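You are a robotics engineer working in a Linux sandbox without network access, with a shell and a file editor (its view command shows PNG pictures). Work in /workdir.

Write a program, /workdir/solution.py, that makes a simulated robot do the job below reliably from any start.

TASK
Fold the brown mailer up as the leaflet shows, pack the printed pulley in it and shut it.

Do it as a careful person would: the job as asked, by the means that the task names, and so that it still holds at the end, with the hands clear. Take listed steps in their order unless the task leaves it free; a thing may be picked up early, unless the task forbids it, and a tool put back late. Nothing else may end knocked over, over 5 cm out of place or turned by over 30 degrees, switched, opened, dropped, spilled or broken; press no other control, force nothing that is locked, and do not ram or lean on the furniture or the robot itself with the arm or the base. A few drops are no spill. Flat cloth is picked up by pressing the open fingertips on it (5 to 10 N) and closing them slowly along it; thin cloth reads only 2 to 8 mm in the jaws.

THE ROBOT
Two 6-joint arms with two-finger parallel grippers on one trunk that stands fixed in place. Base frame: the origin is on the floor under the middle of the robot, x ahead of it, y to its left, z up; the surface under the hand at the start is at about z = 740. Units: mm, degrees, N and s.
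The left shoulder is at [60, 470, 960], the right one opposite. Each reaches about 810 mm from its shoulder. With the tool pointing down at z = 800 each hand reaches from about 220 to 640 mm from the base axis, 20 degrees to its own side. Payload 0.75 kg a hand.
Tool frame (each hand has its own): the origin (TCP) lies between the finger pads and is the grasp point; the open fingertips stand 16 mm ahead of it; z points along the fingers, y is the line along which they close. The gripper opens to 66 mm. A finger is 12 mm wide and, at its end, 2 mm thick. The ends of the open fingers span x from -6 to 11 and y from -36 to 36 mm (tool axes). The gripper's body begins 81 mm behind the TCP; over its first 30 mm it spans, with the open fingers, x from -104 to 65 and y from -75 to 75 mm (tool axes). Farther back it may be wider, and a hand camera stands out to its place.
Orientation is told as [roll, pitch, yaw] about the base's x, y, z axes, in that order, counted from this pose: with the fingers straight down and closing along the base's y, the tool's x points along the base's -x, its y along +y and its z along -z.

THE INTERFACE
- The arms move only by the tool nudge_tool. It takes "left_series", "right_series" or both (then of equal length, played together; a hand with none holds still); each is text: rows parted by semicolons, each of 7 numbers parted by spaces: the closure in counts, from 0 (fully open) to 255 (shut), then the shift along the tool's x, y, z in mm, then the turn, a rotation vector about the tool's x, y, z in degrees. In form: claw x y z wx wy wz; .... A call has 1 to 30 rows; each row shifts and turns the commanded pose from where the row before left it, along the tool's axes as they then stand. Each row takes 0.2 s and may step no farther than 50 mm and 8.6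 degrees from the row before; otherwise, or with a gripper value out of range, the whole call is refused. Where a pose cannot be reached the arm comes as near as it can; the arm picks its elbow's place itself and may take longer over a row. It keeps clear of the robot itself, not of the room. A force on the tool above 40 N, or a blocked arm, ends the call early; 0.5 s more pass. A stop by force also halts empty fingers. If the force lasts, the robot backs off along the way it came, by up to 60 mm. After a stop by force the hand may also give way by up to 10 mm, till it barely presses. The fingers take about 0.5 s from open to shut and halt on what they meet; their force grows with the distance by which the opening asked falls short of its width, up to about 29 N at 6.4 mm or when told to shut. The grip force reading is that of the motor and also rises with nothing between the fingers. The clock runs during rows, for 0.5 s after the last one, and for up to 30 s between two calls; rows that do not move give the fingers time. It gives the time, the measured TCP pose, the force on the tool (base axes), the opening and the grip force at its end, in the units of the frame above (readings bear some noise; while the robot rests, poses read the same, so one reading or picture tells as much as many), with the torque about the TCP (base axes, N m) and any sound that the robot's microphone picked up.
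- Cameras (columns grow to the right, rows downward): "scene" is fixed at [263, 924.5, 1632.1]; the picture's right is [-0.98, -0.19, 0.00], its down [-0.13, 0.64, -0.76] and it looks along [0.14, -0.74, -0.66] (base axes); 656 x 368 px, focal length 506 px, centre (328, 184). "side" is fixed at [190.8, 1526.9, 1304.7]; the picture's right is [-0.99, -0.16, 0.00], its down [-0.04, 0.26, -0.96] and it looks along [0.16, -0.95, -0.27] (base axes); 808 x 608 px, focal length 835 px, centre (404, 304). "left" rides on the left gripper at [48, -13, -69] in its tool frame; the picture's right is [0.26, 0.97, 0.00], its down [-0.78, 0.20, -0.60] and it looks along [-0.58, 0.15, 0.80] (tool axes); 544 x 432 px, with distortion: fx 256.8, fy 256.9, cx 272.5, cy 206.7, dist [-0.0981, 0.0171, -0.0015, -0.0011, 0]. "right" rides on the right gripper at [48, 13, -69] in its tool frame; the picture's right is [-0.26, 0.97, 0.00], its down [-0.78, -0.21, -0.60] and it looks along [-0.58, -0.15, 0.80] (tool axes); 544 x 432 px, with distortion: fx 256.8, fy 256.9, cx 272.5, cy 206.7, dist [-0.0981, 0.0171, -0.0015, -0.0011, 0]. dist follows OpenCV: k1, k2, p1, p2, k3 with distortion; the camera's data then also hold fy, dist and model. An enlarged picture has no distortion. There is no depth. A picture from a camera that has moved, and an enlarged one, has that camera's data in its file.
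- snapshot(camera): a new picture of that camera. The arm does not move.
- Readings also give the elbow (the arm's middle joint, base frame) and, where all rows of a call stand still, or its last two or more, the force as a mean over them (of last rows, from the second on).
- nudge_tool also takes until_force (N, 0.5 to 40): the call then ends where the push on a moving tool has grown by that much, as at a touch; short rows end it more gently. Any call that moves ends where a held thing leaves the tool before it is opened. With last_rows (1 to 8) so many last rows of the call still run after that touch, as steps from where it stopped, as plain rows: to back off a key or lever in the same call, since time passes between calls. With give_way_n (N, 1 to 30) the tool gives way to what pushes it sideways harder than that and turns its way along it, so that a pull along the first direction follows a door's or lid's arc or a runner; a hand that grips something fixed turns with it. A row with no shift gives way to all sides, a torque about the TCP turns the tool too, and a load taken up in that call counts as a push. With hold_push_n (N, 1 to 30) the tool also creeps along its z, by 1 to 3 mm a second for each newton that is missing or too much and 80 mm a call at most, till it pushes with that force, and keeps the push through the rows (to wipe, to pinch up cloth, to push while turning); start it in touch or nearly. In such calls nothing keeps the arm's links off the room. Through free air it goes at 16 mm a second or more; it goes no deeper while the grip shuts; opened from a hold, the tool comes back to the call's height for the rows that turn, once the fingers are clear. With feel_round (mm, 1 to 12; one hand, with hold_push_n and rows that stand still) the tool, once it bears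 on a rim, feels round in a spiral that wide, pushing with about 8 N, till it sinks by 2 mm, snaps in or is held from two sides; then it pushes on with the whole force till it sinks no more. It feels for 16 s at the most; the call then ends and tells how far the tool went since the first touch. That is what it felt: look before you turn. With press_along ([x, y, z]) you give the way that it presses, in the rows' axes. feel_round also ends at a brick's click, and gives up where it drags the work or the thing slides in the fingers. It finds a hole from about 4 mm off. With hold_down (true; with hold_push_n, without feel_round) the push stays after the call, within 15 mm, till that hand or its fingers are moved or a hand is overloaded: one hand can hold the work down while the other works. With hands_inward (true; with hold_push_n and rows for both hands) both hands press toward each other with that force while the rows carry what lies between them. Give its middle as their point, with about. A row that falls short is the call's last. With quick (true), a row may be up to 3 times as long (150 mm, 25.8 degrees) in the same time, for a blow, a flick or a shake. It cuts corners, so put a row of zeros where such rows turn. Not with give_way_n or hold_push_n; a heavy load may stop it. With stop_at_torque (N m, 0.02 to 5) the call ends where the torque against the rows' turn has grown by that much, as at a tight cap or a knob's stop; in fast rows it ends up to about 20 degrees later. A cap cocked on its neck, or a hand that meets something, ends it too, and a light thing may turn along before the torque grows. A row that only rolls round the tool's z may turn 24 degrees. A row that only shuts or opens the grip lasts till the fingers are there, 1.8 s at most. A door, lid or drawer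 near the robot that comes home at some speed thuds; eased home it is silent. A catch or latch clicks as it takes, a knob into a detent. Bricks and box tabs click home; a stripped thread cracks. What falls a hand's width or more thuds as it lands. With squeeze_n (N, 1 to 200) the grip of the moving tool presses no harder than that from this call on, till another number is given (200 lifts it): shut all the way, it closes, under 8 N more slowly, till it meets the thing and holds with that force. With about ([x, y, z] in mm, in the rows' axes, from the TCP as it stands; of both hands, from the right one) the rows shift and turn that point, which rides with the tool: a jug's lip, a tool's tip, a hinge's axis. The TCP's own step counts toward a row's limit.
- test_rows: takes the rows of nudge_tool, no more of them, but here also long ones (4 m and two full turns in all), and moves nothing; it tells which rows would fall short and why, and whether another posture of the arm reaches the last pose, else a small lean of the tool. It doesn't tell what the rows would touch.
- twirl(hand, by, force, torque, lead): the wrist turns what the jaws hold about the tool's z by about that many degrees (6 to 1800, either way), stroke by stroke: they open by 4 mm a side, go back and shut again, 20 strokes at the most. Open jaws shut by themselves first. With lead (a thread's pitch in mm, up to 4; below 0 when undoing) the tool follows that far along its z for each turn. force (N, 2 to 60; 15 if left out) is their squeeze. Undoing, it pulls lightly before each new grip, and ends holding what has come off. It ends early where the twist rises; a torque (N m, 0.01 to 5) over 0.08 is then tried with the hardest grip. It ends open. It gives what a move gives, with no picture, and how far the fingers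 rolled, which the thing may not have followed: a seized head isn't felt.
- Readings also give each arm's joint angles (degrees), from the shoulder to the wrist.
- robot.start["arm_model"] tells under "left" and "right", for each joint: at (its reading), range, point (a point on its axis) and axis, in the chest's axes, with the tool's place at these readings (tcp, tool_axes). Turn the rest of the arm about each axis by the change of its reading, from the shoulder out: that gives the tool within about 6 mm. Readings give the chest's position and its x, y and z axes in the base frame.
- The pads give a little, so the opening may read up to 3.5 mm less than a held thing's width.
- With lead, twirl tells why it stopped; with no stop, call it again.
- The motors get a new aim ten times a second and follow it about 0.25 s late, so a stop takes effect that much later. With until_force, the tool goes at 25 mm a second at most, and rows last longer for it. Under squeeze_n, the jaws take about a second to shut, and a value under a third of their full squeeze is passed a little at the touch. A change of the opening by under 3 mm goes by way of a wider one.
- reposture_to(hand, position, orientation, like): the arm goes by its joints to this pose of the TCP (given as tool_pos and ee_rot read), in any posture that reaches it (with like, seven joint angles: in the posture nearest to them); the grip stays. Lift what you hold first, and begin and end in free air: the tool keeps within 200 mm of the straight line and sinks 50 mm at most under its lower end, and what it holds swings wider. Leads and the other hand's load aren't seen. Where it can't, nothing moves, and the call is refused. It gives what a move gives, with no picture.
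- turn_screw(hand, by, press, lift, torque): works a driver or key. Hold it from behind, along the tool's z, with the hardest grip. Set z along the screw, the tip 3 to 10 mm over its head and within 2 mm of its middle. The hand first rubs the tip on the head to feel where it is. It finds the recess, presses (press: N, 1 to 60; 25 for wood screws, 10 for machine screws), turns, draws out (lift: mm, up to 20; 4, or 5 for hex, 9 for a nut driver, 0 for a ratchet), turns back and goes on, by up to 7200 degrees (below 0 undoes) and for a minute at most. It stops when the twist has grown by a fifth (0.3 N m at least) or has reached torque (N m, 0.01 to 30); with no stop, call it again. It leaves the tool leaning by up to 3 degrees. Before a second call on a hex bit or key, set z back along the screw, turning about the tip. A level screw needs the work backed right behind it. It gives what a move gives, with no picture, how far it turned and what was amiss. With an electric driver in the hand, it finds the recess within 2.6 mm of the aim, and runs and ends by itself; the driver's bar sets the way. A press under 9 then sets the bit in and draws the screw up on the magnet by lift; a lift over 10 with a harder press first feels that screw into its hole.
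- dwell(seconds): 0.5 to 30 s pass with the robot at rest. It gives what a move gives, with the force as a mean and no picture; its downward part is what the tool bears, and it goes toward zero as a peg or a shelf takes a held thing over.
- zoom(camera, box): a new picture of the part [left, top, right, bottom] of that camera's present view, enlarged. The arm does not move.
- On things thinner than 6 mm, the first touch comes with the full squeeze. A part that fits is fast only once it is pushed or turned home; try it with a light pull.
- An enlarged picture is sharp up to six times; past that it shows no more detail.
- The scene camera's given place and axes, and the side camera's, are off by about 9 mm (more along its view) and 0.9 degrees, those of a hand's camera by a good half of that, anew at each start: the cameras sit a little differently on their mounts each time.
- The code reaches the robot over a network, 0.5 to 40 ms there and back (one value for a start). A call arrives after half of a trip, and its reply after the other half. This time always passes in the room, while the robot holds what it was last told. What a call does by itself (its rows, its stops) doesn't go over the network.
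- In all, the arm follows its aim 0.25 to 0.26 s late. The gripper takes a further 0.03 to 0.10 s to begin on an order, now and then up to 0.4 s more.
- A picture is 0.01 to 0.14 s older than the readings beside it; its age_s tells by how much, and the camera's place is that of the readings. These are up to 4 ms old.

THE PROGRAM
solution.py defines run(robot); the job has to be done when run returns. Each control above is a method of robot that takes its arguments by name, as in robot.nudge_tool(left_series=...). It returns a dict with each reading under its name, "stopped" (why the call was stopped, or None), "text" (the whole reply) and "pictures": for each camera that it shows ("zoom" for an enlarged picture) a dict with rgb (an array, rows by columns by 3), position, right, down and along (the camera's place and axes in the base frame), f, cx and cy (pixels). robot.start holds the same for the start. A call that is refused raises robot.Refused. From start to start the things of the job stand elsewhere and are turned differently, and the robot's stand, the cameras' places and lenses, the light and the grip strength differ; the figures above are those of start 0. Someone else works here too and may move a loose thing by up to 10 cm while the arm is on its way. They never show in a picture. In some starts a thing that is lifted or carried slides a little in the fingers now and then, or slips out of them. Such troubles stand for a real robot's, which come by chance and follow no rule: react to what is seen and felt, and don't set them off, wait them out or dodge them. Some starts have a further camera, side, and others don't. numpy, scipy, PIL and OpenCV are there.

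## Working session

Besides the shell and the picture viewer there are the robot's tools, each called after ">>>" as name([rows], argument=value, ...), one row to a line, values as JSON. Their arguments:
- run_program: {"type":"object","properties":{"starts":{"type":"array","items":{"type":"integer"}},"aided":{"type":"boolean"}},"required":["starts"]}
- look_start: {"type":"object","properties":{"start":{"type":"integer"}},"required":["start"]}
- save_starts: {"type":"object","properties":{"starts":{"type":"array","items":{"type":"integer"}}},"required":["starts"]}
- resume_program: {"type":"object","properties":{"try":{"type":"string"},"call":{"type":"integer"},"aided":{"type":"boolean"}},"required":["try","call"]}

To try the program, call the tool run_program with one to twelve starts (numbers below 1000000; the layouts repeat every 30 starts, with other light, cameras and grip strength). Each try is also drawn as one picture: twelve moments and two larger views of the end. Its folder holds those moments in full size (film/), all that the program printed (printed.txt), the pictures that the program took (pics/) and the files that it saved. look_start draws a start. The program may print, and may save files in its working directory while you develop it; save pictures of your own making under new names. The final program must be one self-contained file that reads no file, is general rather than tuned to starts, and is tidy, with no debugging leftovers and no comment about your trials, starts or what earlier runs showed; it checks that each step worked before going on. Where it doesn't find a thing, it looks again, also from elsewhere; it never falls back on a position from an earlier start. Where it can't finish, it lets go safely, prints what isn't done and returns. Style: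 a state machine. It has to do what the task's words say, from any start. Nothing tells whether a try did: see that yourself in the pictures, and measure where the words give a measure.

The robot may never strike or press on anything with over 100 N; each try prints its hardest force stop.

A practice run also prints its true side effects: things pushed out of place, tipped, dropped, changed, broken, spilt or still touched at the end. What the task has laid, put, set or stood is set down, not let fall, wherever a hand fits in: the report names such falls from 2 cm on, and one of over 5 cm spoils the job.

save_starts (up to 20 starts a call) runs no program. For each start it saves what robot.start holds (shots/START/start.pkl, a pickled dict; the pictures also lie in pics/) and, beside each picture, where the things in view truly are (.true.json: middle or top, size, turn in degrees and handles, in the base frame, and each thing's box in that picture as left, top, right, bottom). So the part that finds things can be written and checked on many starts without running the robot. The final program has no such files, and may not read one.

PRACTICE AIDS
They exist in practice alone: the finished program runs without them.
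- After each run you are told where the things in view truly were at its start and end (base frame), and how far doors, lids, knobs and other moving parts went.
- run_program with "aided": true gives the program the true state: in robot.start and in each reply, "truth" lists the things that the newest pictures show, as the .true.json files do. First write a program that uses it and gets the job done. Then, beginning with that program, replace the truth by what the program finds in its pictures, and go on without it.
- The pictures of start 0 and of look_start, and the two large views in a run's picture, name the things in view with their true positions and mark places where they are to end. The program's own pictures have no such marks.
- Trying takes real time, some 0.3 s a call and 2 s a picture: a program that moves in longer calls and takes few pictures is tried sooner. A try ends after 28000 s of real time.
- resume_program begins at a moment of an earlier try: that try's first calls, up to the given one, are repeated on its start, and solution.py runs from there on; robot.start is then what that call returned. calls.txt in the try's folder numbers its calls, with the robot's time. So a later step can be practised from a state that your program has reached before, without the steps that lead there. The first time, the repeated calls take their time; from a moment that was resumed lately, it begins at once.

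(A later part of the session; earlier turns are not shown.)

```bash
cd /workdir/dev; cat p5_job.py; cat dbg.py e.py e2.py e3.py e4.py
```

```text
# ---------------------------------------------------------------- the job

NO_PUSH = np.zeros(3)
HIGH = 232                                      # the fingertips pass over the upright lid
EAR_IN = 68                                     # from this angle on the side wall closes over an ear


def finger_at(point, rot, toward, opening, push=NO_PUSH):
    """Pose that puts on point the tip of the finger which lies toward that direction."""
    y = rot[:, 1] * np.sign(rot[:, 1] @ toward)
    return Pose(point - y * opening / 2, rot, opening, push)


class Hands:
    """The steps of the job. Each starts with both hands above the mailer, which lies as self.box tells."""

    def __init__(self, body):
        self.body, self.arms, self.box = body, body.arms, None
        self.latched = set()

    def go(self, hand, way, step=25.0, rest=0, **options):
        self.body.move({hand: way}, step, rest, **options)

    def travel(self, goals, height=HIGH):
        """Brings hands to their poses: up to at least this height over the table, across and down."""
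        ways = {}
        for hand, goal in goals.items():
            arm = self.arms[hand]
            level = max(arm.aim[0][2], goal.tip[2], TABLE_Z + height)
            start = Pose(vec(*arm.aim[0][:2], level), arm.aim[1])
            above = Pose(vec(*goal.tip[:2], level), goal.rot, goal.opening)
            ways[hand] = [Pose(push=NO_PUSH), start] + arm.way_round(start, above) + [goal]
            arm.trim = np.zeros(6)
        self.body.move(ways, 30)

    def press(self, hand, way, step=8.0):
        """Moves one hand against the card while the other, if it holds the card down, pushes back."""
        way = way if isinstance(way, list) else [way]
        ways, down = {hand: way}, self.arms[OTHER[hand]].push[2]
        if down < -5:
            ways[OTHER[hand]] = [Pose(push=None if p.push is None else vec(*-0.7 * p.push[:2], down)) for p in way]
        self.body.move(ways, step)

    def follow(self, hand, poses, limit=10):
        """Goes from pose to pose against the card, making up for how far the soft arm gives."""
        arm = self.arms[hand]
        for pose in poses:
            felt = arm.felt
            pose.push = felt * min(1, limit / (np.linalg.norm(felt) + 1e-9))
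            self.press(hand, pose)
            rep('f%s' % (self.box.axes.T @ arm.felt), hand)

    def hold(self, hand, u, v, lean, x, opening=0, height=75):
        """Presses the card to the table."""
        box, s = self.box, SIDE[hand]
        self.travel({hand: Pose(box.at(u, s * v, 16), box.tool(0, s * lean, (x[0], s * x[1])), opening)}, height)
        self.go(hand, [Pose(box.at(u, s * v, 5)), Pose(push=-15 * UP)], 4)

    def hold_side(self, hand):
        self.hold(hand, 0, 155, 45, (0, 1), 60)

    def let_go(self):
        """Sets the pulley down if it is held, frees the card and backs both hands off."""
        for hand, arm in self.arms.items():
            if arm.claw == claw_for(0) and arm.opening > 15:
                self.body.lower(hand, TABLE_Z + 12)
            self.go(hand, Pose(opening=min(arm.opening + 20, 66), push=NO_PUSH), rest=3, squeeze_n=200)
            if arm.aim[0][2] < TABLE_Z + HIGH - 10:
                self.go(hand, Pose(arm.aim[0] - 55 * arm.aim[1][:, 2]), 12)
        self.body.move({h: Pose(vec(*arm.aim[0][:2], TABLE_Z + HIGH + 30), opening=66) for h, arm in self.arms.items()}, 15)

    def move_mailer(self, place):
        """Slides the mailer over the table, by its front wall if that is up."""
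        box = self.box
        if box.angles["front"] < 70:
            return self.drag(place)
        hand, way = "left" if box.place[1] + place[1] > -60 else "right", []
        self.take_front(hand)
        for f in np.linspace(0.2, 1, 5):
            self.box = Mailer(box.place + (place - box.place) * f, box.angles)
            way.append(self.on_front(hand))
        self.go(hand, way, 10)
        self.leave_front(hand)

    def drag(self, place):
        """Slides the flat blank with a fingertip of each hand; the fingertips creep a little on it."""
        box = self.box
        u = np.clip(350 - box.place[0], 0, 150)

        def on(box, s, z, force=0, pull=NO_PUSH):
            return Pose(box.at(u, s * 68, z), Mailer(box.place / 3).tool(0, s * 25, (0, s)), 0, vec(*np.clip(pull[:2], -4, 4), -force))

        self.travel({h: on(box, s, 14) for h, s in SIDE.items()}, 40)
        self.body.move({h: [on(box, s, 5), on(box, s, 5, 5)] for h, s in SIDE.items()}, 4)
        between = [Mailer(box.place + (place - box.place) * vec(1.12, 1.12, 1.4) * f, box.angles) for f in np.linspace(0.2, 1, 5)]
        for b in between:
            self.body.move({h: on(b, s, 5, 5, self.arms[h].felt) for h, s in SIDE.items()}, 8); rep('drag')
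        rep('dragged')
        self.body.move({h: [on(between[-1], s, z) for z in (5, 20)] for h, s in SIDE.items()}, 3)
        self.box = Mailer(place, box.angles)

    def lift_edge(self, hand, panel, u, v, goal, force, height=75):
        """Presses a fingertip on the cut edge of a flat panel and lifts it by friction."""
        box, s, arm = self.box, SIDE[hand], self.arms[hand]
        rot, out = box.tool(0, s * 20, (-1, 0)), box.axes[:, 1] * s
        length = v - abs(PANELS[panel][1][1])

        def on_edge(angle, force, shift, lead=0):
            b = box.folded({panel: angle})
            return finger_at(b.at(u, s * v, MID + lead, panel) + shift, rot, out, 66, force * b.frame(panel)[0] @ vec(0, -s, 0.15))

        for attempt in range(5):
            self.travel({hand: on_edge(0, 0, 12 * out + 10 * UP)}, height)
            self.go(hand, on_edge(0, 0, 5 * out + 4 * UP), 4)
            self.body.settle(hand, 1.0)
            self.go(hand, [on_edge(0, 0, 5 * out - UP), Pose(push=-4 * UP)], 3)
            low = (arm.pose[0] - on_edge(0, 0, 0).tip) * UP
            rep('table %s' % low[2], hand)
            way = [on_edge(0, 0, 5 * out + low), on_edge(0, 3, low), on_edge(0, force, low - out)]
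            self.press(hand, [Pose(p.tip, push=p.push - 3 * UP) for p in way], 3)
            shift = arm.pose[0] - on_edge(0, 0, 0).tip
            rep('edge %s' % (box.axes.T @ shift), hand)
            angle, foot = 0, arm.pose[0][2]
            for _ in range(14):
                lag = box.folded({panel: angle}).frame(panel)[0].T @ (arm.aim[0] - arm.pose[0])
                if angle > goal or np.linalg.norm(lag[:2]) > 10:
                    break
                self.press(hand, on_edge(angle + 6, force, shift, np.clip(lag[2], 0, 12)), 2)
                angle = np.degrees(np.arcsin(np.clip((arm.pose[0][2] - foot) / length, 0, 1)))
                if 12 < angle < 20:
                    self.body.robot.dwell(seconds=3)
            rep('%.0f' % angle, hand)
            self.press(hand, [Pose(push=NO_PUSH), on_edge(angle, 0, 14 * out + 8 * UP)], 8)
            rep('released', hand)
            if angle > goal - 5 or shift @ out < -7:
                return
        raise Trouble("the %s did not come up" % panel)

    def grip(self, hand, what):
        self.go(hand, Pose(opening=0), rest=3)
        rep('grip %g' % self.arms[hand].opening, hand)
        if not 1 < self.arms[hand].opening < 6:
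            raise Trouble("the %s is not in the grip" % what)

    def raise_by_ear(self, hand, wall, angle, skew, rest, bend=55):
        box, s, e = self.box, SIDE[hand], PANELS[wall][2][0]
        ear, start = hand + " " + wall + " ear", box.angles[wall]

        def on_ear(angle, v, opening):
            b = box.folded({ear: bend, wall: angle})
            return Pose(b.at(e * 76, s * v, MID, ear), b.frame(ear)[0] @ tool_axes([-e * sind(skew), -s * cosd(skew), 0], x=[-1, 0, 0]), opening)

        self.hold(OTHER[hand], e * 30, 10, 40, (-1, 0))
        if box.at(e * 76, s * 136, 0, ear)[2] < TABLE_Z + 13:
            self.lift_edge(hand, ear, e * 76, 136, 40, 7)
        rot, out = on_ear(0, 110, 40).rot, box.axes[:, 1] * s
        self.travel({hand: finger_at(box.at(e * 76, s * 146, 22), rot, out, 44)}, 22)
        self.go(hand, [finger_at(box.at(e * 76, s * 146, 8), rot, out, 44), finger_at(box.at(e * 76, s * 130, 7), rot, out, 44), on_ear(start, 110, 44)], 8)
        self.grip(hand, ear)
        self.go(hand, [on_ear(a, 110, 0) for a in np.linspace(start, angle, 12)[1:]])
        rep('raised', hand)
        self.go(hand, [on_ear(a, 110, 0) for a in np.linspace(angle, rest + 2, 6)[1:]])
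        self.go(hand, Pose(opening=40), rest=3)
        flat = box.folded({wall: rest, ear: 0})
        self.go(hand, [on_ear(rest + 2, 155, 40), Pose(flat.at(e * 72, s * 115, 60, ear), rot, 0)], rest=2)
        self.go(hand, [Pose(flat.at(e * 72, s * 122, z, ear)) for z in (25, 12, 0, 0, 12, 50)], 12)
        self.box = box.folded({wall: rest - 3, ear: 10}); rep('flat', hand)

    def raise_front(self, hand):
        self.raise_by_ear(hand, "front", 56, 15, 22)

    def fold_front(self, hand):
        box, s = self.box, SIDE[hand]
        self.hold(OTHER[hand], 28, 20, 42, (-1, 0))

        def behind(angle, gap=0):
            b, steep = box.folded({"front": angle}), box.folded({"front": max(angle, 85)})
            overlap = np.interp(angle, [20, 60], [11, 15])
            point = b.at(-107, s * 45, -1, "front") + steep.frame("front")[0] @ vec(overlap, 0, -gap)
            return finger_at(point, box.tool(-3, s * 10, (0, -s)), -box.axes[:, 0], np.interp(angle, [60, 120], [66, 36]))

        start = box.angles["front"]
        self.travel({hand: behind(start, 8)})
        self.follow(hand, [behind(a) for a in (start, 35, 50, 65, 80, 100, 120, 135, 145, 146) if a >= start])
        self.body.robot.dwell(seconds=30)
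        self.press(hand, [behind(a) for a in (140, 120, 100, 85)] + [Pose(behind(85).tip + 35 * UP)], 12)
        self.box = box.folded({"front": 85}); rep('front')

    def fold_back(self, hand, raiser):
        box, s, wing = self.box, SIDE[hand], hand + " wing"

        def on_wing(angle, v=95, opening=0):
            b = box.folded({wing: np.interp(angle, [12, 40, 105, 146], [32, 8, 5, -14]), "back": angle, "lid": np.interp(angle, [12, 35, 100, 160], [0, 6, 4, -9])})
            skew = np.interp(angle, [15, 38], [4, 22])
            return Pose(b.at(186, s * v, MID, wing), b.frame(wing)[0] @ tool_axes([-sind(skew), -s * cosd(skew), 0], x=[1, 0, 0]), opening)

        def under(angle, v, below, opening=40):
            b = box.folded({"back": angle, "lid": np.interp(angle, [12, 35], [0, 6])})
            swing = turn([0, 0, s * np.interp(angle, [20, 45], [35, 0])])
            return finger_at(b.at(186, s * v, -below, wing), swing @ on_wing(angle).rot, -UP, opening)

        start = box.angles["back"]
        if start < 25:
            self.raise_by_ear(raiser, "back", 46, 27, 16)
            self.travel({h: Pose(box.at(-55, k * 165, 150), box.tool(0, k * 15, (-0.4, k * 0.9))) for h, k in SIDE.items()}, 0)
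        self.travel({hand: under(12, 140, 18) if start < 45 else on_wing(start, 140, 50)})
        self.hold(OTHER[hand], -24, 50, 15, (1, 0))
        if start < 45:
            self.go(hand, [under(12, 103, 18), under(20, 100, 12), under(30, 97, 6), under(38, 95, 2), under(45, 95, 2)]
                    + [under(45, 95, -2, opening) for opening in (30, 20, 10, 4)], 10)
        else:
            self.go(hand, on_wing(start, opening=50), 10)
        self.grip(hand, wing)
        self.go(hand, [on_wing(a) for a in np.linspace(max(start, 47), 85, 9)]); rep(85, hand)
        self.go(hand, [on_wing(a) for a in range(80, 39, -5)])
        self.hold_side(OTHER[hand]); rep('held', hand)
        self.go(hand, [on_wing(a) for a in range(45, 141, 5)]); rep(140, hand)
        self.follow(hand, [on_wing(a) for a in (150, 160, 160)], 8)
        self.body.robot.dwell(seconds=30)
        self.press(hand, [Pose(push=NO_PUSH)] + [on_wing(a) for a in range(155, 84, -5)], 25)
        self.go(hand, Pose(opening=60), rest=3)
        self.go(hand, on_wing(85, 150, 60))
        self.box = box.folded({"back": 82}); rep('back')

    def fold_ears(self, hand):
        self.hold_side(OTHER[hand])
        for wall in ("back", "front"):
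            if self.box.angles["%s %s ear" % (hand, wall)] <= EAR_IN:
                self.fold_ear(hand, wall)

    def fold_ear(self, hand, wall):
        box, s, e = self.box, SIDE[hand], PANELS[wall][2][0]
        ear = hand + " " + wall + " ear"

        def behind(angle, gap=6):
            return Pose(box.folded({ear: angle}).at(e * 70, s * 124, -gap, ear), box.tool(0, s * 53, (-1, 0)), 0)

        self.travel({hand: Pose(box.at(e * 80, s * 155, 22), behind(0).rot, 0)}, 70)
        self.go(hand, behind(0, 25))
        self.follow(hand, [behind(a) for a in (15, 40, 65, 90, 110, 130, 145, 145)], 5)
        self.body.robot.dwell(seconds=3)
        self.press(hand, [Pose(push=NO_PUSH)] + [behind(a, 10) for a in (125, 100, 75, 50)])
        self.go(hand, Pose(box.at(e * 25, s * 160, 40)))
        self.box = box.folded({ear: 80}); rep(ear)

    def right_walls(self, hand):
        box, s = self.box, SIDE[hand]
        rot = box.tool(0, s * 53, (-1, 0))

        def front(angle, v=76):
            return Pose(box.folded({"front": angle}).at(-92, s * v, -8, "front"), rot, 0)

        def back(angle, v=104):
            return Pose(box.folded({"back": angle}).at(160, s * v, -8, "lid"), rot, 0)

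        self.hold_side(OTHER[hand])
        self.travel({hand: front(62, 160)}, 40)
        self.go(hand, front(62), 15)
        self.follow(hand, [front(a) for a in (82, 92)], 3)
        self.press(hand, [Pose(push=NO_PUSH), front(70), front(70, 165)], 15)
        self.go(hand, [back(95, 165), back(62, 165), back(62)])
        self.go(hand, back(97), 8); rep('pushed', hand)
        self.go(hand, [back(72), back(72, 165)], 10); rep('righted', hand)
        self.box = box.folded({"front": 85, "back": 88})

    def on_front(self, hand, z=32, tilt=0, opening=0, force=0):
        box, s = self.box, SIDE[hand]
        off_wing = -9 if box.angles[hand + " wing"] > 40 else 0
        return Pose(box.at(-54, s * 47, z), box.tool(off_wing, s * (23 + tilt), (0, -s)), opening, -force * UP)

    def take_front(self, hand):
        """Holds the mailer by its front wall."""
        self.travel({hand: self.on_front(hand, 66, opening=34)}, 85)
        self.go(hand, self.on_front(hand, opening=34), 12)
        self.body.settle(hand, 1.0)
        self.grip(hand, "front wall")

    def leave_front(self, hand):
        self.go(hand, [self.on_front(hand), self.on_front(hand, opening=30)], rest=3)
        self.go(hand, [self.on_front(hand, 85, opening=30), Pose(self.box.at(-40, SIDE[hand] * 190, 85))])

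    def fold_side(self, hand):
        box, s, other = self.box, SIDE[hand], OTHER[hand]
        outer, top, inner = (hand + " " + n for n in ("outer", "top", "inner"))
        out = box.axes[:, 1] * s

        def under(rise):
            twist, lean, slope, overlap, gap = (np.interp(rise, [20, 88], ends) for ends in ((90, 0), (45, 26), (56, 88), (20, 28), (5, 2)))
            edge = box.folded({outer: rise}).at(-12, s * 200, 0, outer)
< truncated lines 291-358 >
...t(-45, s * 110, 85), box.tool(-12, 0, (0, -s)), 0)}, 0)
        self.go(hand, Pose(box.at(-12, s * 84, 63)), 15)
        self.body.settle(hand, 1.0)
        self.go(hand, [Pose(box.at(-12, s * 84, 57)), Pose(push=-16 * UP)], 3, rest=2); fine('home', hand)
        self.go(hand, [Pose(push=NO_PUSH), Pose(box.at(-12, s * 84, 70)), Pose(box.at(-45, s * 110, 85))], 12); fine('rim', hand)

    def fold_wing(self, hand):
        box, s, wing, other = self.box, SIDE[hand], hand + " wing", OTHER[hand]

        def on_side(z, opening, force=0):
            return Pose(box.at(-27, -s * 85, z), box.tool(-15, 0, (1, 0)), opening, -force * UP)

        def on_wing(angle, u=180, opening=0):
            b = box.folded({wing: angle, "lid": box.angles["lid"] + np.interp(angle, [100, 150], [0, 4])})
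            return Pose(b.at(u, s * 110, MID, wing), b.frame(wing)[0] @ tool_axes([-cosd(18), -s * sind(18), 0], x=[0, s, 0]), opening)

        start = box.angles[wing]
        self.travel({other: on_side(70, 40)}, 85)
        self.go(other, on_side(36, 40), 12)
        self.body.settle(other, 1.0)
        self.go(other, [on_side(36, 0), on_side(36, 0, 11)], rest=2)
        self.travel({hand: on_wing(start, 212, 40)}, 165)
        self.go(hand, on_wing(start, opening=40), 12)
        self.body.settle(hand, 1.0)
        self.grip(hand, wing)
        self.go(hand, [on_wing(a) for a in np.linspace(start, 165, 25)]); rep('peak', hand)
        self.body.robot.dwell(seconds=10)
        self.go(hand, [on_wing(a) for a in range(155, 94, -10)])
        self.go(hand, Pose(opening=24), rest=3)
        self.go(hand, [on_wing(95, 215, 24), Pose(box.at(-20, s * 150, 165))])
        self.go(other, [on_side(36, 0), on_side(36, 30), on_side(75, 30)], 15)
        self.box = box.folded({wing: 92}); rep(wing)

    def before_pulley(self, hand, pulley, distance):
        """The pose, this far short of its grasp, from which the hand takes the pulley most easily."""
        arm, laid = self.arms[hand], self.box.tool(-33, 0, (-1, 0))

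        def ease(rot):
            q, miss = arm.solve(pulley, rot, np.r_[arm.aim_q[:3], 0, 60, 0])
            u, v, _ = self.box.local(pulley - 110 * rot[:, 2])
            from_lid = np.hypot(u - 54, max(abs(v) - 80, 0))
            return min(q[4], 35) - abs(q[3]) / 20 - miss - max(arm.stretch(pulley, rot), 560) + min(from_lid, 105)

        rot = max((turn([0, 0, yaw]) @ laid for yaw in range(-90, 91, 15)), key=ease)
        return Pose(pulley + rot @ vec(distance / 5, 0, 9 - distance) + 22 * UP, rot, 66)

    def pack(self, hand, pulley):
        box, s, arm = self.box, SIDE[hand], self.arms[hand]
        laid = box.tool(-33, 0, (-1, 0))
        grasp = laid @ vec(0, 0, 9) + 22 * UP
        on_pulley = pulley + arm.aim[1] @ vec(0, 0, 9) + 22 * UP
        self.go(hand, Pose(on_pulley - 20 * arm.aim[1][:, 2]), 12)
        self.go(hand, Pose(on_pulley), 8)
        self.body.settle(hand)
        self.go(hand, Pose(opening=0), rest=3); rep('pulley %g' % arm.opening, hand)
        if arm.opening < 15:
            raise Trouble("the pulley is not in the grip")
        u, v, _ = box.local(pulley)
        self.travel({hand: Pose(box.at(u, s * max(s * v, 215), 19) + on_pulley - pulley, arm.aim[1])}, 0)
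        self.travel({hand: Pose(box.at(-28, s * 190, 19) + grasp, laid)}, 0)
        self.go(hand, [Pose(box.at(u, s * v, z) + grasp) for u, v, z in ((-28, 150, 19), (-28, 140, 66), (-28, 0, 66), (-8, 0, 58), (5, 0, 25))]); rep('over %g' % arm.opening, hand)
        self.go(hand, [Pose(box.at(5, 0, 4) + grasp), Pose(push=-2 * UP)], 5)
        if arm.opening < 15:
            raise Trouble("the pulley slipped out of the grip")
        self.go(hand, Pose(opening=64, push=NO_PUSH), rest=3)
        self.go(hand, [Pose(box.at(-5, 0, 50)), Pose(box.at(-32, 0, 90))], 15); rep('packed', hand)

    def hold_rim(self, hand):
        """Presses the mailer to the table by the top of a side wall."""
        box, s = self.box, SIDE[hand]
        self.travel({hand: Pose(box.at(5, s * 120, 80), box.tool(0, s * 48, (-1, 0)), 0)})
        self.go(hand, Pose(box.at(5, s * 85.5, 66)))
        self.body.settle(hand)
        self.go(hand, [Pose(box.at(5, s * 85.5, 56)), Pose(push=-15 * UP)], 3); rep('rim', hand)

    def leave_rim(self, hand):
        self.go(hand, [Pose(push=NO_PUSH), Pose(self.box.at(5, SIDE[hand] * 88, 70)), Pose(self.box.at(5, SIDE[hand] * 130, 90))], 12)

    def fold_flap(self, hand):
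        box, s = self.box, SIDE[hand]

        def on_flap(angle, v=60, opening=0, play=0):
            b = box.folded({"flap": angle, "lid": box.angles["lid"] + min(angle / 6, 6)})
            rot = b.folded({"flap": angle + play}).frame("flap")[0]
            return Pose(b.at(236, s * v, MID, "flap"), rot @ tool_axes([-sind(6), -s * cosd(6), 0], x=[1, 0, 0]), opening)

        start = box.angles["flap"]
        self.hold_rim(OTHER[hand])
        self.travel({hand: on_flap(start, 130, 40)})
        self.go(hand, on_flap(start, opening=40), 12)
        self.body.settle(hand, 1.0)
        self.grip(hand, "flap")
        self.go(hand, [on_flap(a, play=4) for a in np.linspace(start, 91, 16)]); rep('peak', hand)
        self.body.robot.dwell(seconds=5)
        self.go(hand, [on_flap(a) for a in (80, 65, 52)])
        self.go(hand, Pose(opening=24), rest=3)
        self.go(hand, on_flap(52, 125, 24))
        self.leave_rim(OTHER[hand])
        self.box = box.folded({"flap": 51}); rep('flap')

    def tuck_in(self, hand):
        box, s = self.box.folded({"back": 88}), SIDE[hand]
        ahead, opening = box.axes[:, 0], 47

        def leaning(lean):
            return box.tool(lean, s * np.interp(lean, [-10, 20], [14, 28]), (0, -s))

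        def astride(lid, flap, gap=0):
            """One finger on the flap and the other on the lid."""
            lean = 92 - lid - np.degrees(np.arcsin(32 * sind(flap) / opening))
            point = box.folded({"lid": lid, "flap": flap}).at(245, -s * 38, -gap, "flap")
            return finger_at(point, leaning(np.clip(lean, -14, 20)), -ahead, opening)

        def on_lid(lid, u, gap=0):
            return finger_at(box.folded({"lid": lid}).at(u, -s * 38, -gap, "lid"), leaning(-14), ahead, opening)

        lid, flap = self.box.angles["lid"] + self.box.angles["back"] - 88, self.box.angles["flap"]
        self.hold_rim(OTHER[hand])
        self.travel({hand: astride(lid, flap, 10)})
        self.body.settle(hand, 1.0)
        way = ((0, 0), (12, 78), (14, 93), (17, 103), (22, 108), (28, 110), (35, 111), (42, 112), (49, 112), (55, 112), (58, 112))
        self.follow(hand, [astride(max(a, lid + 5), max(b, flap + 5)) for a, b in way], 10); rep('before')
        self.follow(hand, [astride(*a) for a in ((64, 110), (70, 104))], 10); rep('in')
        self.follow(hand, [on_lid(*a) for a in ((73, 176), (77, 186), (82, 186), (87, 186), (90, 186), (91, 186))], 10)
        self.body.robot.dwell(seconds=10)
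        self.press(hand, on_lid(91, 186, 40), 8); rep('shut')
        self.leave_rim(OTHER[hand])
        self.box = box.folded({"lid": 90, "flap": 90})

import pickle, base64, time
np.set_printoptions(suppress=True,linewidth=200,formatter={'float_kind':lambda x:'%.0f'%x if abs(x)>3 else '%.1f'%x})
AB={'front wall':'F','back wall':'B','lid':'lid','tuck flap':'flap','left front ear':'lfe','right front ear':'rfe','left back ear':'lbe','right back ear':'rbe','left outer wall':'lo','left wall top':'lt','left inner wall':'li','right outer wall':'ro','right wall top':'rt','right inner wall':'ri','left lid wing':'lw','right lid wing':'rw'}
_out=open('out.txt','w')
_print=print; QUIET=False
def print(*a): _print(*a,file=_out); _out.flush()
SHOWN={}
def angles_of(T):
    A={k:T['brown mailer '+k]['now'] for k in AB if 'brown mailer '+k in T}; m=T.get('brown mailer')
    for wall,e in (('front',-1),('back',1)):
        for sd in ('left','right'):
            t=T.get('brown mailer %s %s ear'%(sd,wall))
            if t and m and wall+' wall' not in A:
                d=turn([0,0,-m['yaw']-90])@np.array(t['axis'])*e*SIDE[sd]; A[wall+' wall']=np.degrees(np.arctan2(d[2],e*d[0]))
    return A
class Spy:
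    def __init__(s,robot,n=0): s._r=robot; s.start=robot.start; s.Refused=robot.Refused; s.n=n; s.log=[]; s.last=robot.start
    def __getattr__(s,name):
        def f(**k):
            r=getattr(s._r,name)(**k); s.n+=1; s.last=r; s.log.append((s.n,name,k,dict(r)))
            for key in r:
                if 'sound' in key or 'hear' in key or 'short' in key or 'reach' in key: print('  #',s.n,key,r[key])
            for l in r['text'].split('\n'):
                if any(w in l for w in ('click','thud')): print('  #',s.n,l[:200])
            return r
        return f
    def truth(s):
        T={t['name']:t for t in s.last.get('truth',[])}; m=T.get('brown mailer')
        o='' if not m else 'box %d,%d,%d t%d '%(*m['centre'][:2],m['yaw']+90,m['tilt'])
        if o==SHOWN.get('o'): o=''
        else: SHOWN['o']=o
        A=angles_of(T)
        return o+' '.join('%s=%.0f'%(AB[k],a) for k,a in A.items() if abs(a-SHOWN.get(k,0))>1.5 and not SHOWN.update({k:a}))
        return o+' '.join('%s=%g'%(a,T['brown mailer '+k]['now']) for k,a in AB.items() if 'brown mailer '+k in T and abs(T['brown mailer '+k]['now'])>0.4)
    def zoom_at(s,cam,p,size):
        c=s.cams[cam]; d=np.array(p)-c['position']; z=d@c['along']
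        x=c['cx']+c['f']*(d@c['right'])/z; y=c['cy']+c['f']*(d@c['down'])/z; H,W=c['shape'][:2]
        h=min(H/2,c['f']*size/z/2); w=h*W/H; x=np.clip(x,w,W-w); y=np.clip(y,h,H-h)
        return s.zoom(camera=cam,box=[int(x-w),int(y-h),int(x+w),int(y+h)])
def note(*a): print(*a)
def cp(name=None):
    if J.box is None: return
    pickle.dump(dict(n=spy.n,cams=spy.cams,arms={h:a.__dict__ for h,a in body.arms.items()},place=J.box.place,angles=J.box.angles,off=OFF,
        job={k:v for k,v in J.__dict__.items() if k not in('body','arms','box','robot','groups','views','step')}),open('cp_%s.pkl'%(name or spy.n),'wb'))
OFF=np.zeros(3); KEPT=[]; LOOKS=[]
def state_key(r): return tuple(np.ravel([[p['position'],100*np.array(p['along'])] for p in r['pictures'].values()])[:6].tolist())
def setup(robot):
    global body,spy,S,L,R,J,OFF
    S=pickle.loads(base64.b64decode(STATE)) if 'STATE' in globals() else None
    if 'STATES' in globals(): S=pickle.loads(base64.b64decode(STATES[min(STATES,key=lambda c:np.abs(np.array(c)-state_key(robot.start)).sum())]))
    spy=Spy(robot,S['n'] if S else 0)
    if S is None:
        spy.cams={k:{**{a:b for a,b in c.items() if a!='rgb'},'shape':c['rgb'].shape} for k,c in robot.start['pictures'].items()}
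        J=Job(spy); body=J.body
    else:
        body=Body.__new__(Body); body.robot=spy; body.reply=robot.start; body.arms={}; spy.cams=S['cams']; OFF=S['off']
        for h,d in S['arms'].items(): a=Arm.__new__(Arm); a.__dict__.update(d); body.arms[h]=a
        J=Job.__new__(Job); Hands.__init__(J,body); J.__dict__.update(S['job'],robot=spy,groups=[],views=[],box=Mailer(S['place'],S['angles']))
    L,R=body.arms['left'],body.arms['right']
def loc(p): return J.box.axes.T@(p-J.box.at(0,0,0))
def rep(t='',h=None):
    print('  ',t,'#%d'%spy.n,*['%s %s lag %s'%(k[0].upper(),loc(a.pose[0]),J.box.axes.T@(a.aim[0]-a.pose[0])) for k,a in body.arms.items() if h in(None,k)],spy.truth())
def fine(t,h):
    T={t['name']:t for t in spy.last.get('truth',[])}; a=body.arms[h]
    print('  ',t,'#%d'%spy.n,loc(a.pose[0]),'o',a.opening,'Fz %.0f'%a.force[2],[T.get('brown mailer %s %s'%(h,k),{}).get('now') for k in('outer wall','wall top','inner wall')],T.get('brown mailer',{}).get('centre'))
def dump(name,x): pickle.dump(x,open(name+'.pkl','wb'))
def keep(job,cam,v): KEPT.append(dict(n=spy.n,cam=cam,q=v.q,pos=v.pos,rot=v.rot))
def true_box(k=3):
    T={t['name']:t for e in spy.log[-k:] for t in e[3].get('truth',[])}; m=T.get('brown mailer')
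    if not m: return None
    A={k.replace(' wall top',' top').replace(' wall','').replace('lid wing','wing').replace('tuck ',''):a for k,a in angles_of(T).items()}
    return vec(*m['centre'][:2],m['yaw']+90),A,m['tilt']
SHORT={k.replace(' wall top',' top').replace(' wall','').replace('lid wing','wing').replace('tuck ',''):v for k,v in AB.items()}
def show(place,A): return '(%.1f %.1f %.1f) '%tuple(place)+' '.join('%s=%.0f'%(v,A[k]) for k,v in SHORT.items() if abs(A.get(k,0))>1.5)
LASTA={}
def looked(job,box,share):
    global OFF
    t=true_box(); o=''
    if t:
        if 'learnt' in job.done and box.angles['front']<8: OFF=(box.place-t[0])*vec(1,1,0)
        o='| err %s '%(box.place-t[0]-OFF)+' '.join('%s=%.0f!%.0f'%(SHORT[k],box.angles[k],a) for k,a in t[1].items() if abs(a-box.angles[k])>(4 if k in('front','back','lid','flap') else 20))
    LOOKS.append(dict(n=spy.n,prior=(job.box.place,job.box.angles),true=t or (box.place,box.angles,0),off=OFF,doubts=job.doubts))
    print('LOOK #%d %.2f (%.0f %.0f %.0f)'%(spy.n,share,*box.place),' '.join('%s=%.0f'%(v,box.angles[k]) for k,v in SHORT.items() if k in job.doubts or abs(box.angles[k]-LASTA.get(k,0))>9),o); LASTA.update(box.angles)
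def pic(size=330,z=50):
    if J.box:
        for c in J.fixed: spy.zoom_at(c,J.box.at(0,0,z),size)
def run(robot):
    setup(robot)
    try: exp()
    except Exception:
        import traceback; print('FAIL',traceback.format_exc()[-430:])
    finally: pic(250); dump('log',spy.log); dump('views',(KEPT,LOOKS)); cp("end")
def exp():
    J.run(J.begin if S is None else J.choose)
TRIES_PER_STEP=4; TROUBLES_IN_ALL=6
def exp():
    stop=lambda: None
    ch=J.choose
    def choose():
        if J.steps_left()[0][0]!='roll the left side': return None
        return ch()
    J.choose=choose
    try: J.run(choose)
    finally: del J.choose
TRIES_PER_STEP=3; TROUBLES_IN_ALL=4
_cp=cp
def cp(name=None):
    c=J.__dict__.pop('choose',None); _cp(name)
    if c: J.choose=c
def exp():
    R.push=-11*UP; L.aim=(L.aim[0],J.box.tool(-3,0,(1,0))); body.clicks=0
    print('pinched',J.pinch_side('left')); J.leave_front('right'); J.doubts=['left outer','left top','left inner']
    ch=J.choose
    def choose():
        if J.steps_left()[0][0]!='roll the left side': return None
        return ch()
    J.choose=choose
    try: J.run(J.recover)
    finally: del J.choose
TRIES_PER_STEP=3; TROUBLES_IN_ALL=4
_cp=cp
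def cp(name=None):
    c=J.__dict__.pop('choose',None); _cp(name)
    if c: J.choose=c
def exp():
    R.push=-11*UP; L.aim=(L.aim[0],J.box.tool(-3,0,(1,0))); body.clicks=0
    pr=J.press; J.press=lambda *a: None
    print('pinched',J.pinch_side('left')); del J.press; J.leave_front('right'); J.press_home('left'); return; J.doubts=['left outer','left top','left inner']
    ch=J.choose
    def choose():
        if J.steps_left()[0][0]!='roll the left side': return None
        return ch()
    J.choose=choose
    try: J.run(J.recover)
    finally: del J.choose
TRIES_PER_STEP=3; TROUBLES_IN_ALL=4
_cp=cp
def cp(name=None):
    c=J.__dict__.pop('choose',None); _cp(name)
    if c: J.choose=c
```

```bash
cd /workdir/dev; sed -n 283,366p p5_job.py
```

```text
    def fold_side(self, hand):
        box, s, other = self.box, SIDE[hand], OTHER[hand]
        outer, top, inner = (hand + " " + n for n in ("outer", "top", "inner"))
        out = box.axes[:, 1] * s

        def under(rise):
            twist, lean, slope, overlap, gap = (np.interp(rise, [20, 88], ends) for ends in ((90, 0), (45, 26), (56, 88), (20, 28), (5, 2)))
            edge = box.folded({outer: rise}).at(-12, s * 200, 0, outer)
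            tip = edge + box.folded({outer: slope}).frame(outer)[0] @ vec(0, -s * overlap, -gap)
            return Pose(tip, box.tool(np.interp(lean, [26, 45], [0, 6]), s * lean, (cosd(twist), s * sind(twist))), 0)

        def behind(rise, gap=3):
            point = box.folded({outer: rise}).at(-15, s * 126, 0, outer)
            return finger_at(point + gap * out, box.tool(0, s * 26, (1, 0)), out, 66)

        def pushing(over, bend, r, lean, backing):
            point = box.folded({outer: 90, top: over, inner: bend}).at(-15, s * (148 + r), -1, inner)
            rot = box.tool(np.interp(lean, [0, 25], [-3, 0]), s * lean, (1, 0))
            return finger_at(point, rot, -out, np.clip((box.at(0, s * backing, 0) - point) @ out / cosd(lean), 0, 66))

        self.take_front(other)
        if box.angles[top] + box.angles[inner] < 50 or box.angles[outer] < 25:
            self.travel({hand: Pose(box.at(-12, s * 222, 10), under(0).rot, 0)})
            self.go(other, self.on_front(other, 50, 6), 8); rep('tilted')
            self.go(hand, [Pose(box.at(-12, s * v, 8)) for v in (210, 190)], 10)
            raising = [under(a) for a in (18, 30, 45, 60, 75, 90)]
            rolling = [(15, 10, 25, 26, 0), (35, 10, 26, 26, 120), (60, 10, 27, 26, 116), (88, 12, 29, 24, 106)]
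        else:
            self.travel({hand: behind(box.angles[outer], 25)})
            raising = [behind(a) for a in np.linspace(box.angles[outer], 92, 4)]
            rolling = [(88, 12, 29, 20, 92)]
        rolling += [(96, 28, 32, 14, 94), (96, 45, 42, 4, 93)]
        self.go(other, [self.on_front(other), self.on_front(other, force=11)], 8); rep('down')
        self.follow(hand, raising, 6)
        self.follow(hand, [pushing(*p) for p in rolling], 8)
        self.body.clicks = 0
        pinched = self.pinch_side(hand)
        self.leave_front(other)
        if not pinched:
            raise Trouble("the %s side wall jammed" % hand)
        self.box = box.folded({outer: 90, top: 90, inner: 90})
        self.press_home(hand)
        if self.body.clicks >= 2:
            self.latched.add(hand)

    def pinch_side(self, hand):
        """Pinches the rolled wall together and draws its tabs down into their slots."""
        box, s, arm = self.box, SIDE[hand], self.arms[hand]
        for lean in range(3, 19):
            u, upright = 0.8 * lean - 17, box.tool(-lean, 0, (1, 0))
            if arm.stretch(box.at(u, s * 85, 6), upright) < REACH:
                break
        self.press(hand, Pose(box.at(u, s * 73, 9), upright, 40, -2 * UP)); rep('low', hand)
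        for attempt in range(4):
            self.go(hand, Pose(box.at(u, s * 84, 6), upright, 14, NO_PUSH), 3, rest=2, squeeze_n=24); fine('half', hand)
            if arm.opening > 20:
                # The wall's edge has caught on the pad: take it nearer the fingertip and follow it down.
                for v, z, opening in ((66, 8, 56), (66, 22, 56), (72, 18, 44), (76, 13, 36), (80, 9, 28)):
                    self.go(hand, Pose(box.at(u, s * v, z), opening=opening), 5, rest=1); fine('again', hand)
                continue
            self.go(hand, Pose(box.at(u, s * 85, 16)), 3)
            self.go(hand, Pose(opening=0), rest=4); fine('pinched', hand)
            self.go(hand, Pose(), rest=3, squeeze_n=8)
            self.go(hand, [Pose(box.at(u, s * 85, 6), push=-14 * UP), Pose(), Pose(), Pose(push=NO_PUSH)], 1.5); fine('dragged', hand)
            if self.body.clicks >= 2:
                break
        pinched = arm.opening <= 20
        self.go(hand, Pose(opening=36 if pinched else 66), rest=3, squeeze_n=200); fine('open', hand)
        self.go(hand, [Pose(box.at(-15, s * 85, 80)), Pose(), Pose(box.at(-20, s * 110, 85))], 15)
        fine('side', hand)
        return pinched

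    def press_home(self, hand):
        """Presses the top of a rolled wall level."""
        box, s = self.box, SIDE[hand]
        self.travel({hand: Pose(box.at(-45, s * 110, 85), box.tool(-12, 0, (0, -s)), 0)}, 0)
        self.go(hand, Pose(box.at(-12, s * 84, 63)), 15)
        self.body.settle(hand, 1.0)
        self.go(hand, [Pose(box.at(-12, s * 84, 57)), Pose(push=-16 * UP)], 3, rest=2); fine('home', hand)
        self.go(hand, [Pose(push=NO_PUSH), Pose(box.at(-12, s * 84, 70)), Pose(box.at(-45, s * 110, 85))], 12); fine('rim', hand)

    def fold_wing(self, hand):
        box, s, wing, other = self.box, SIDE[hand], hand + " wing", OTHER[hand]
```

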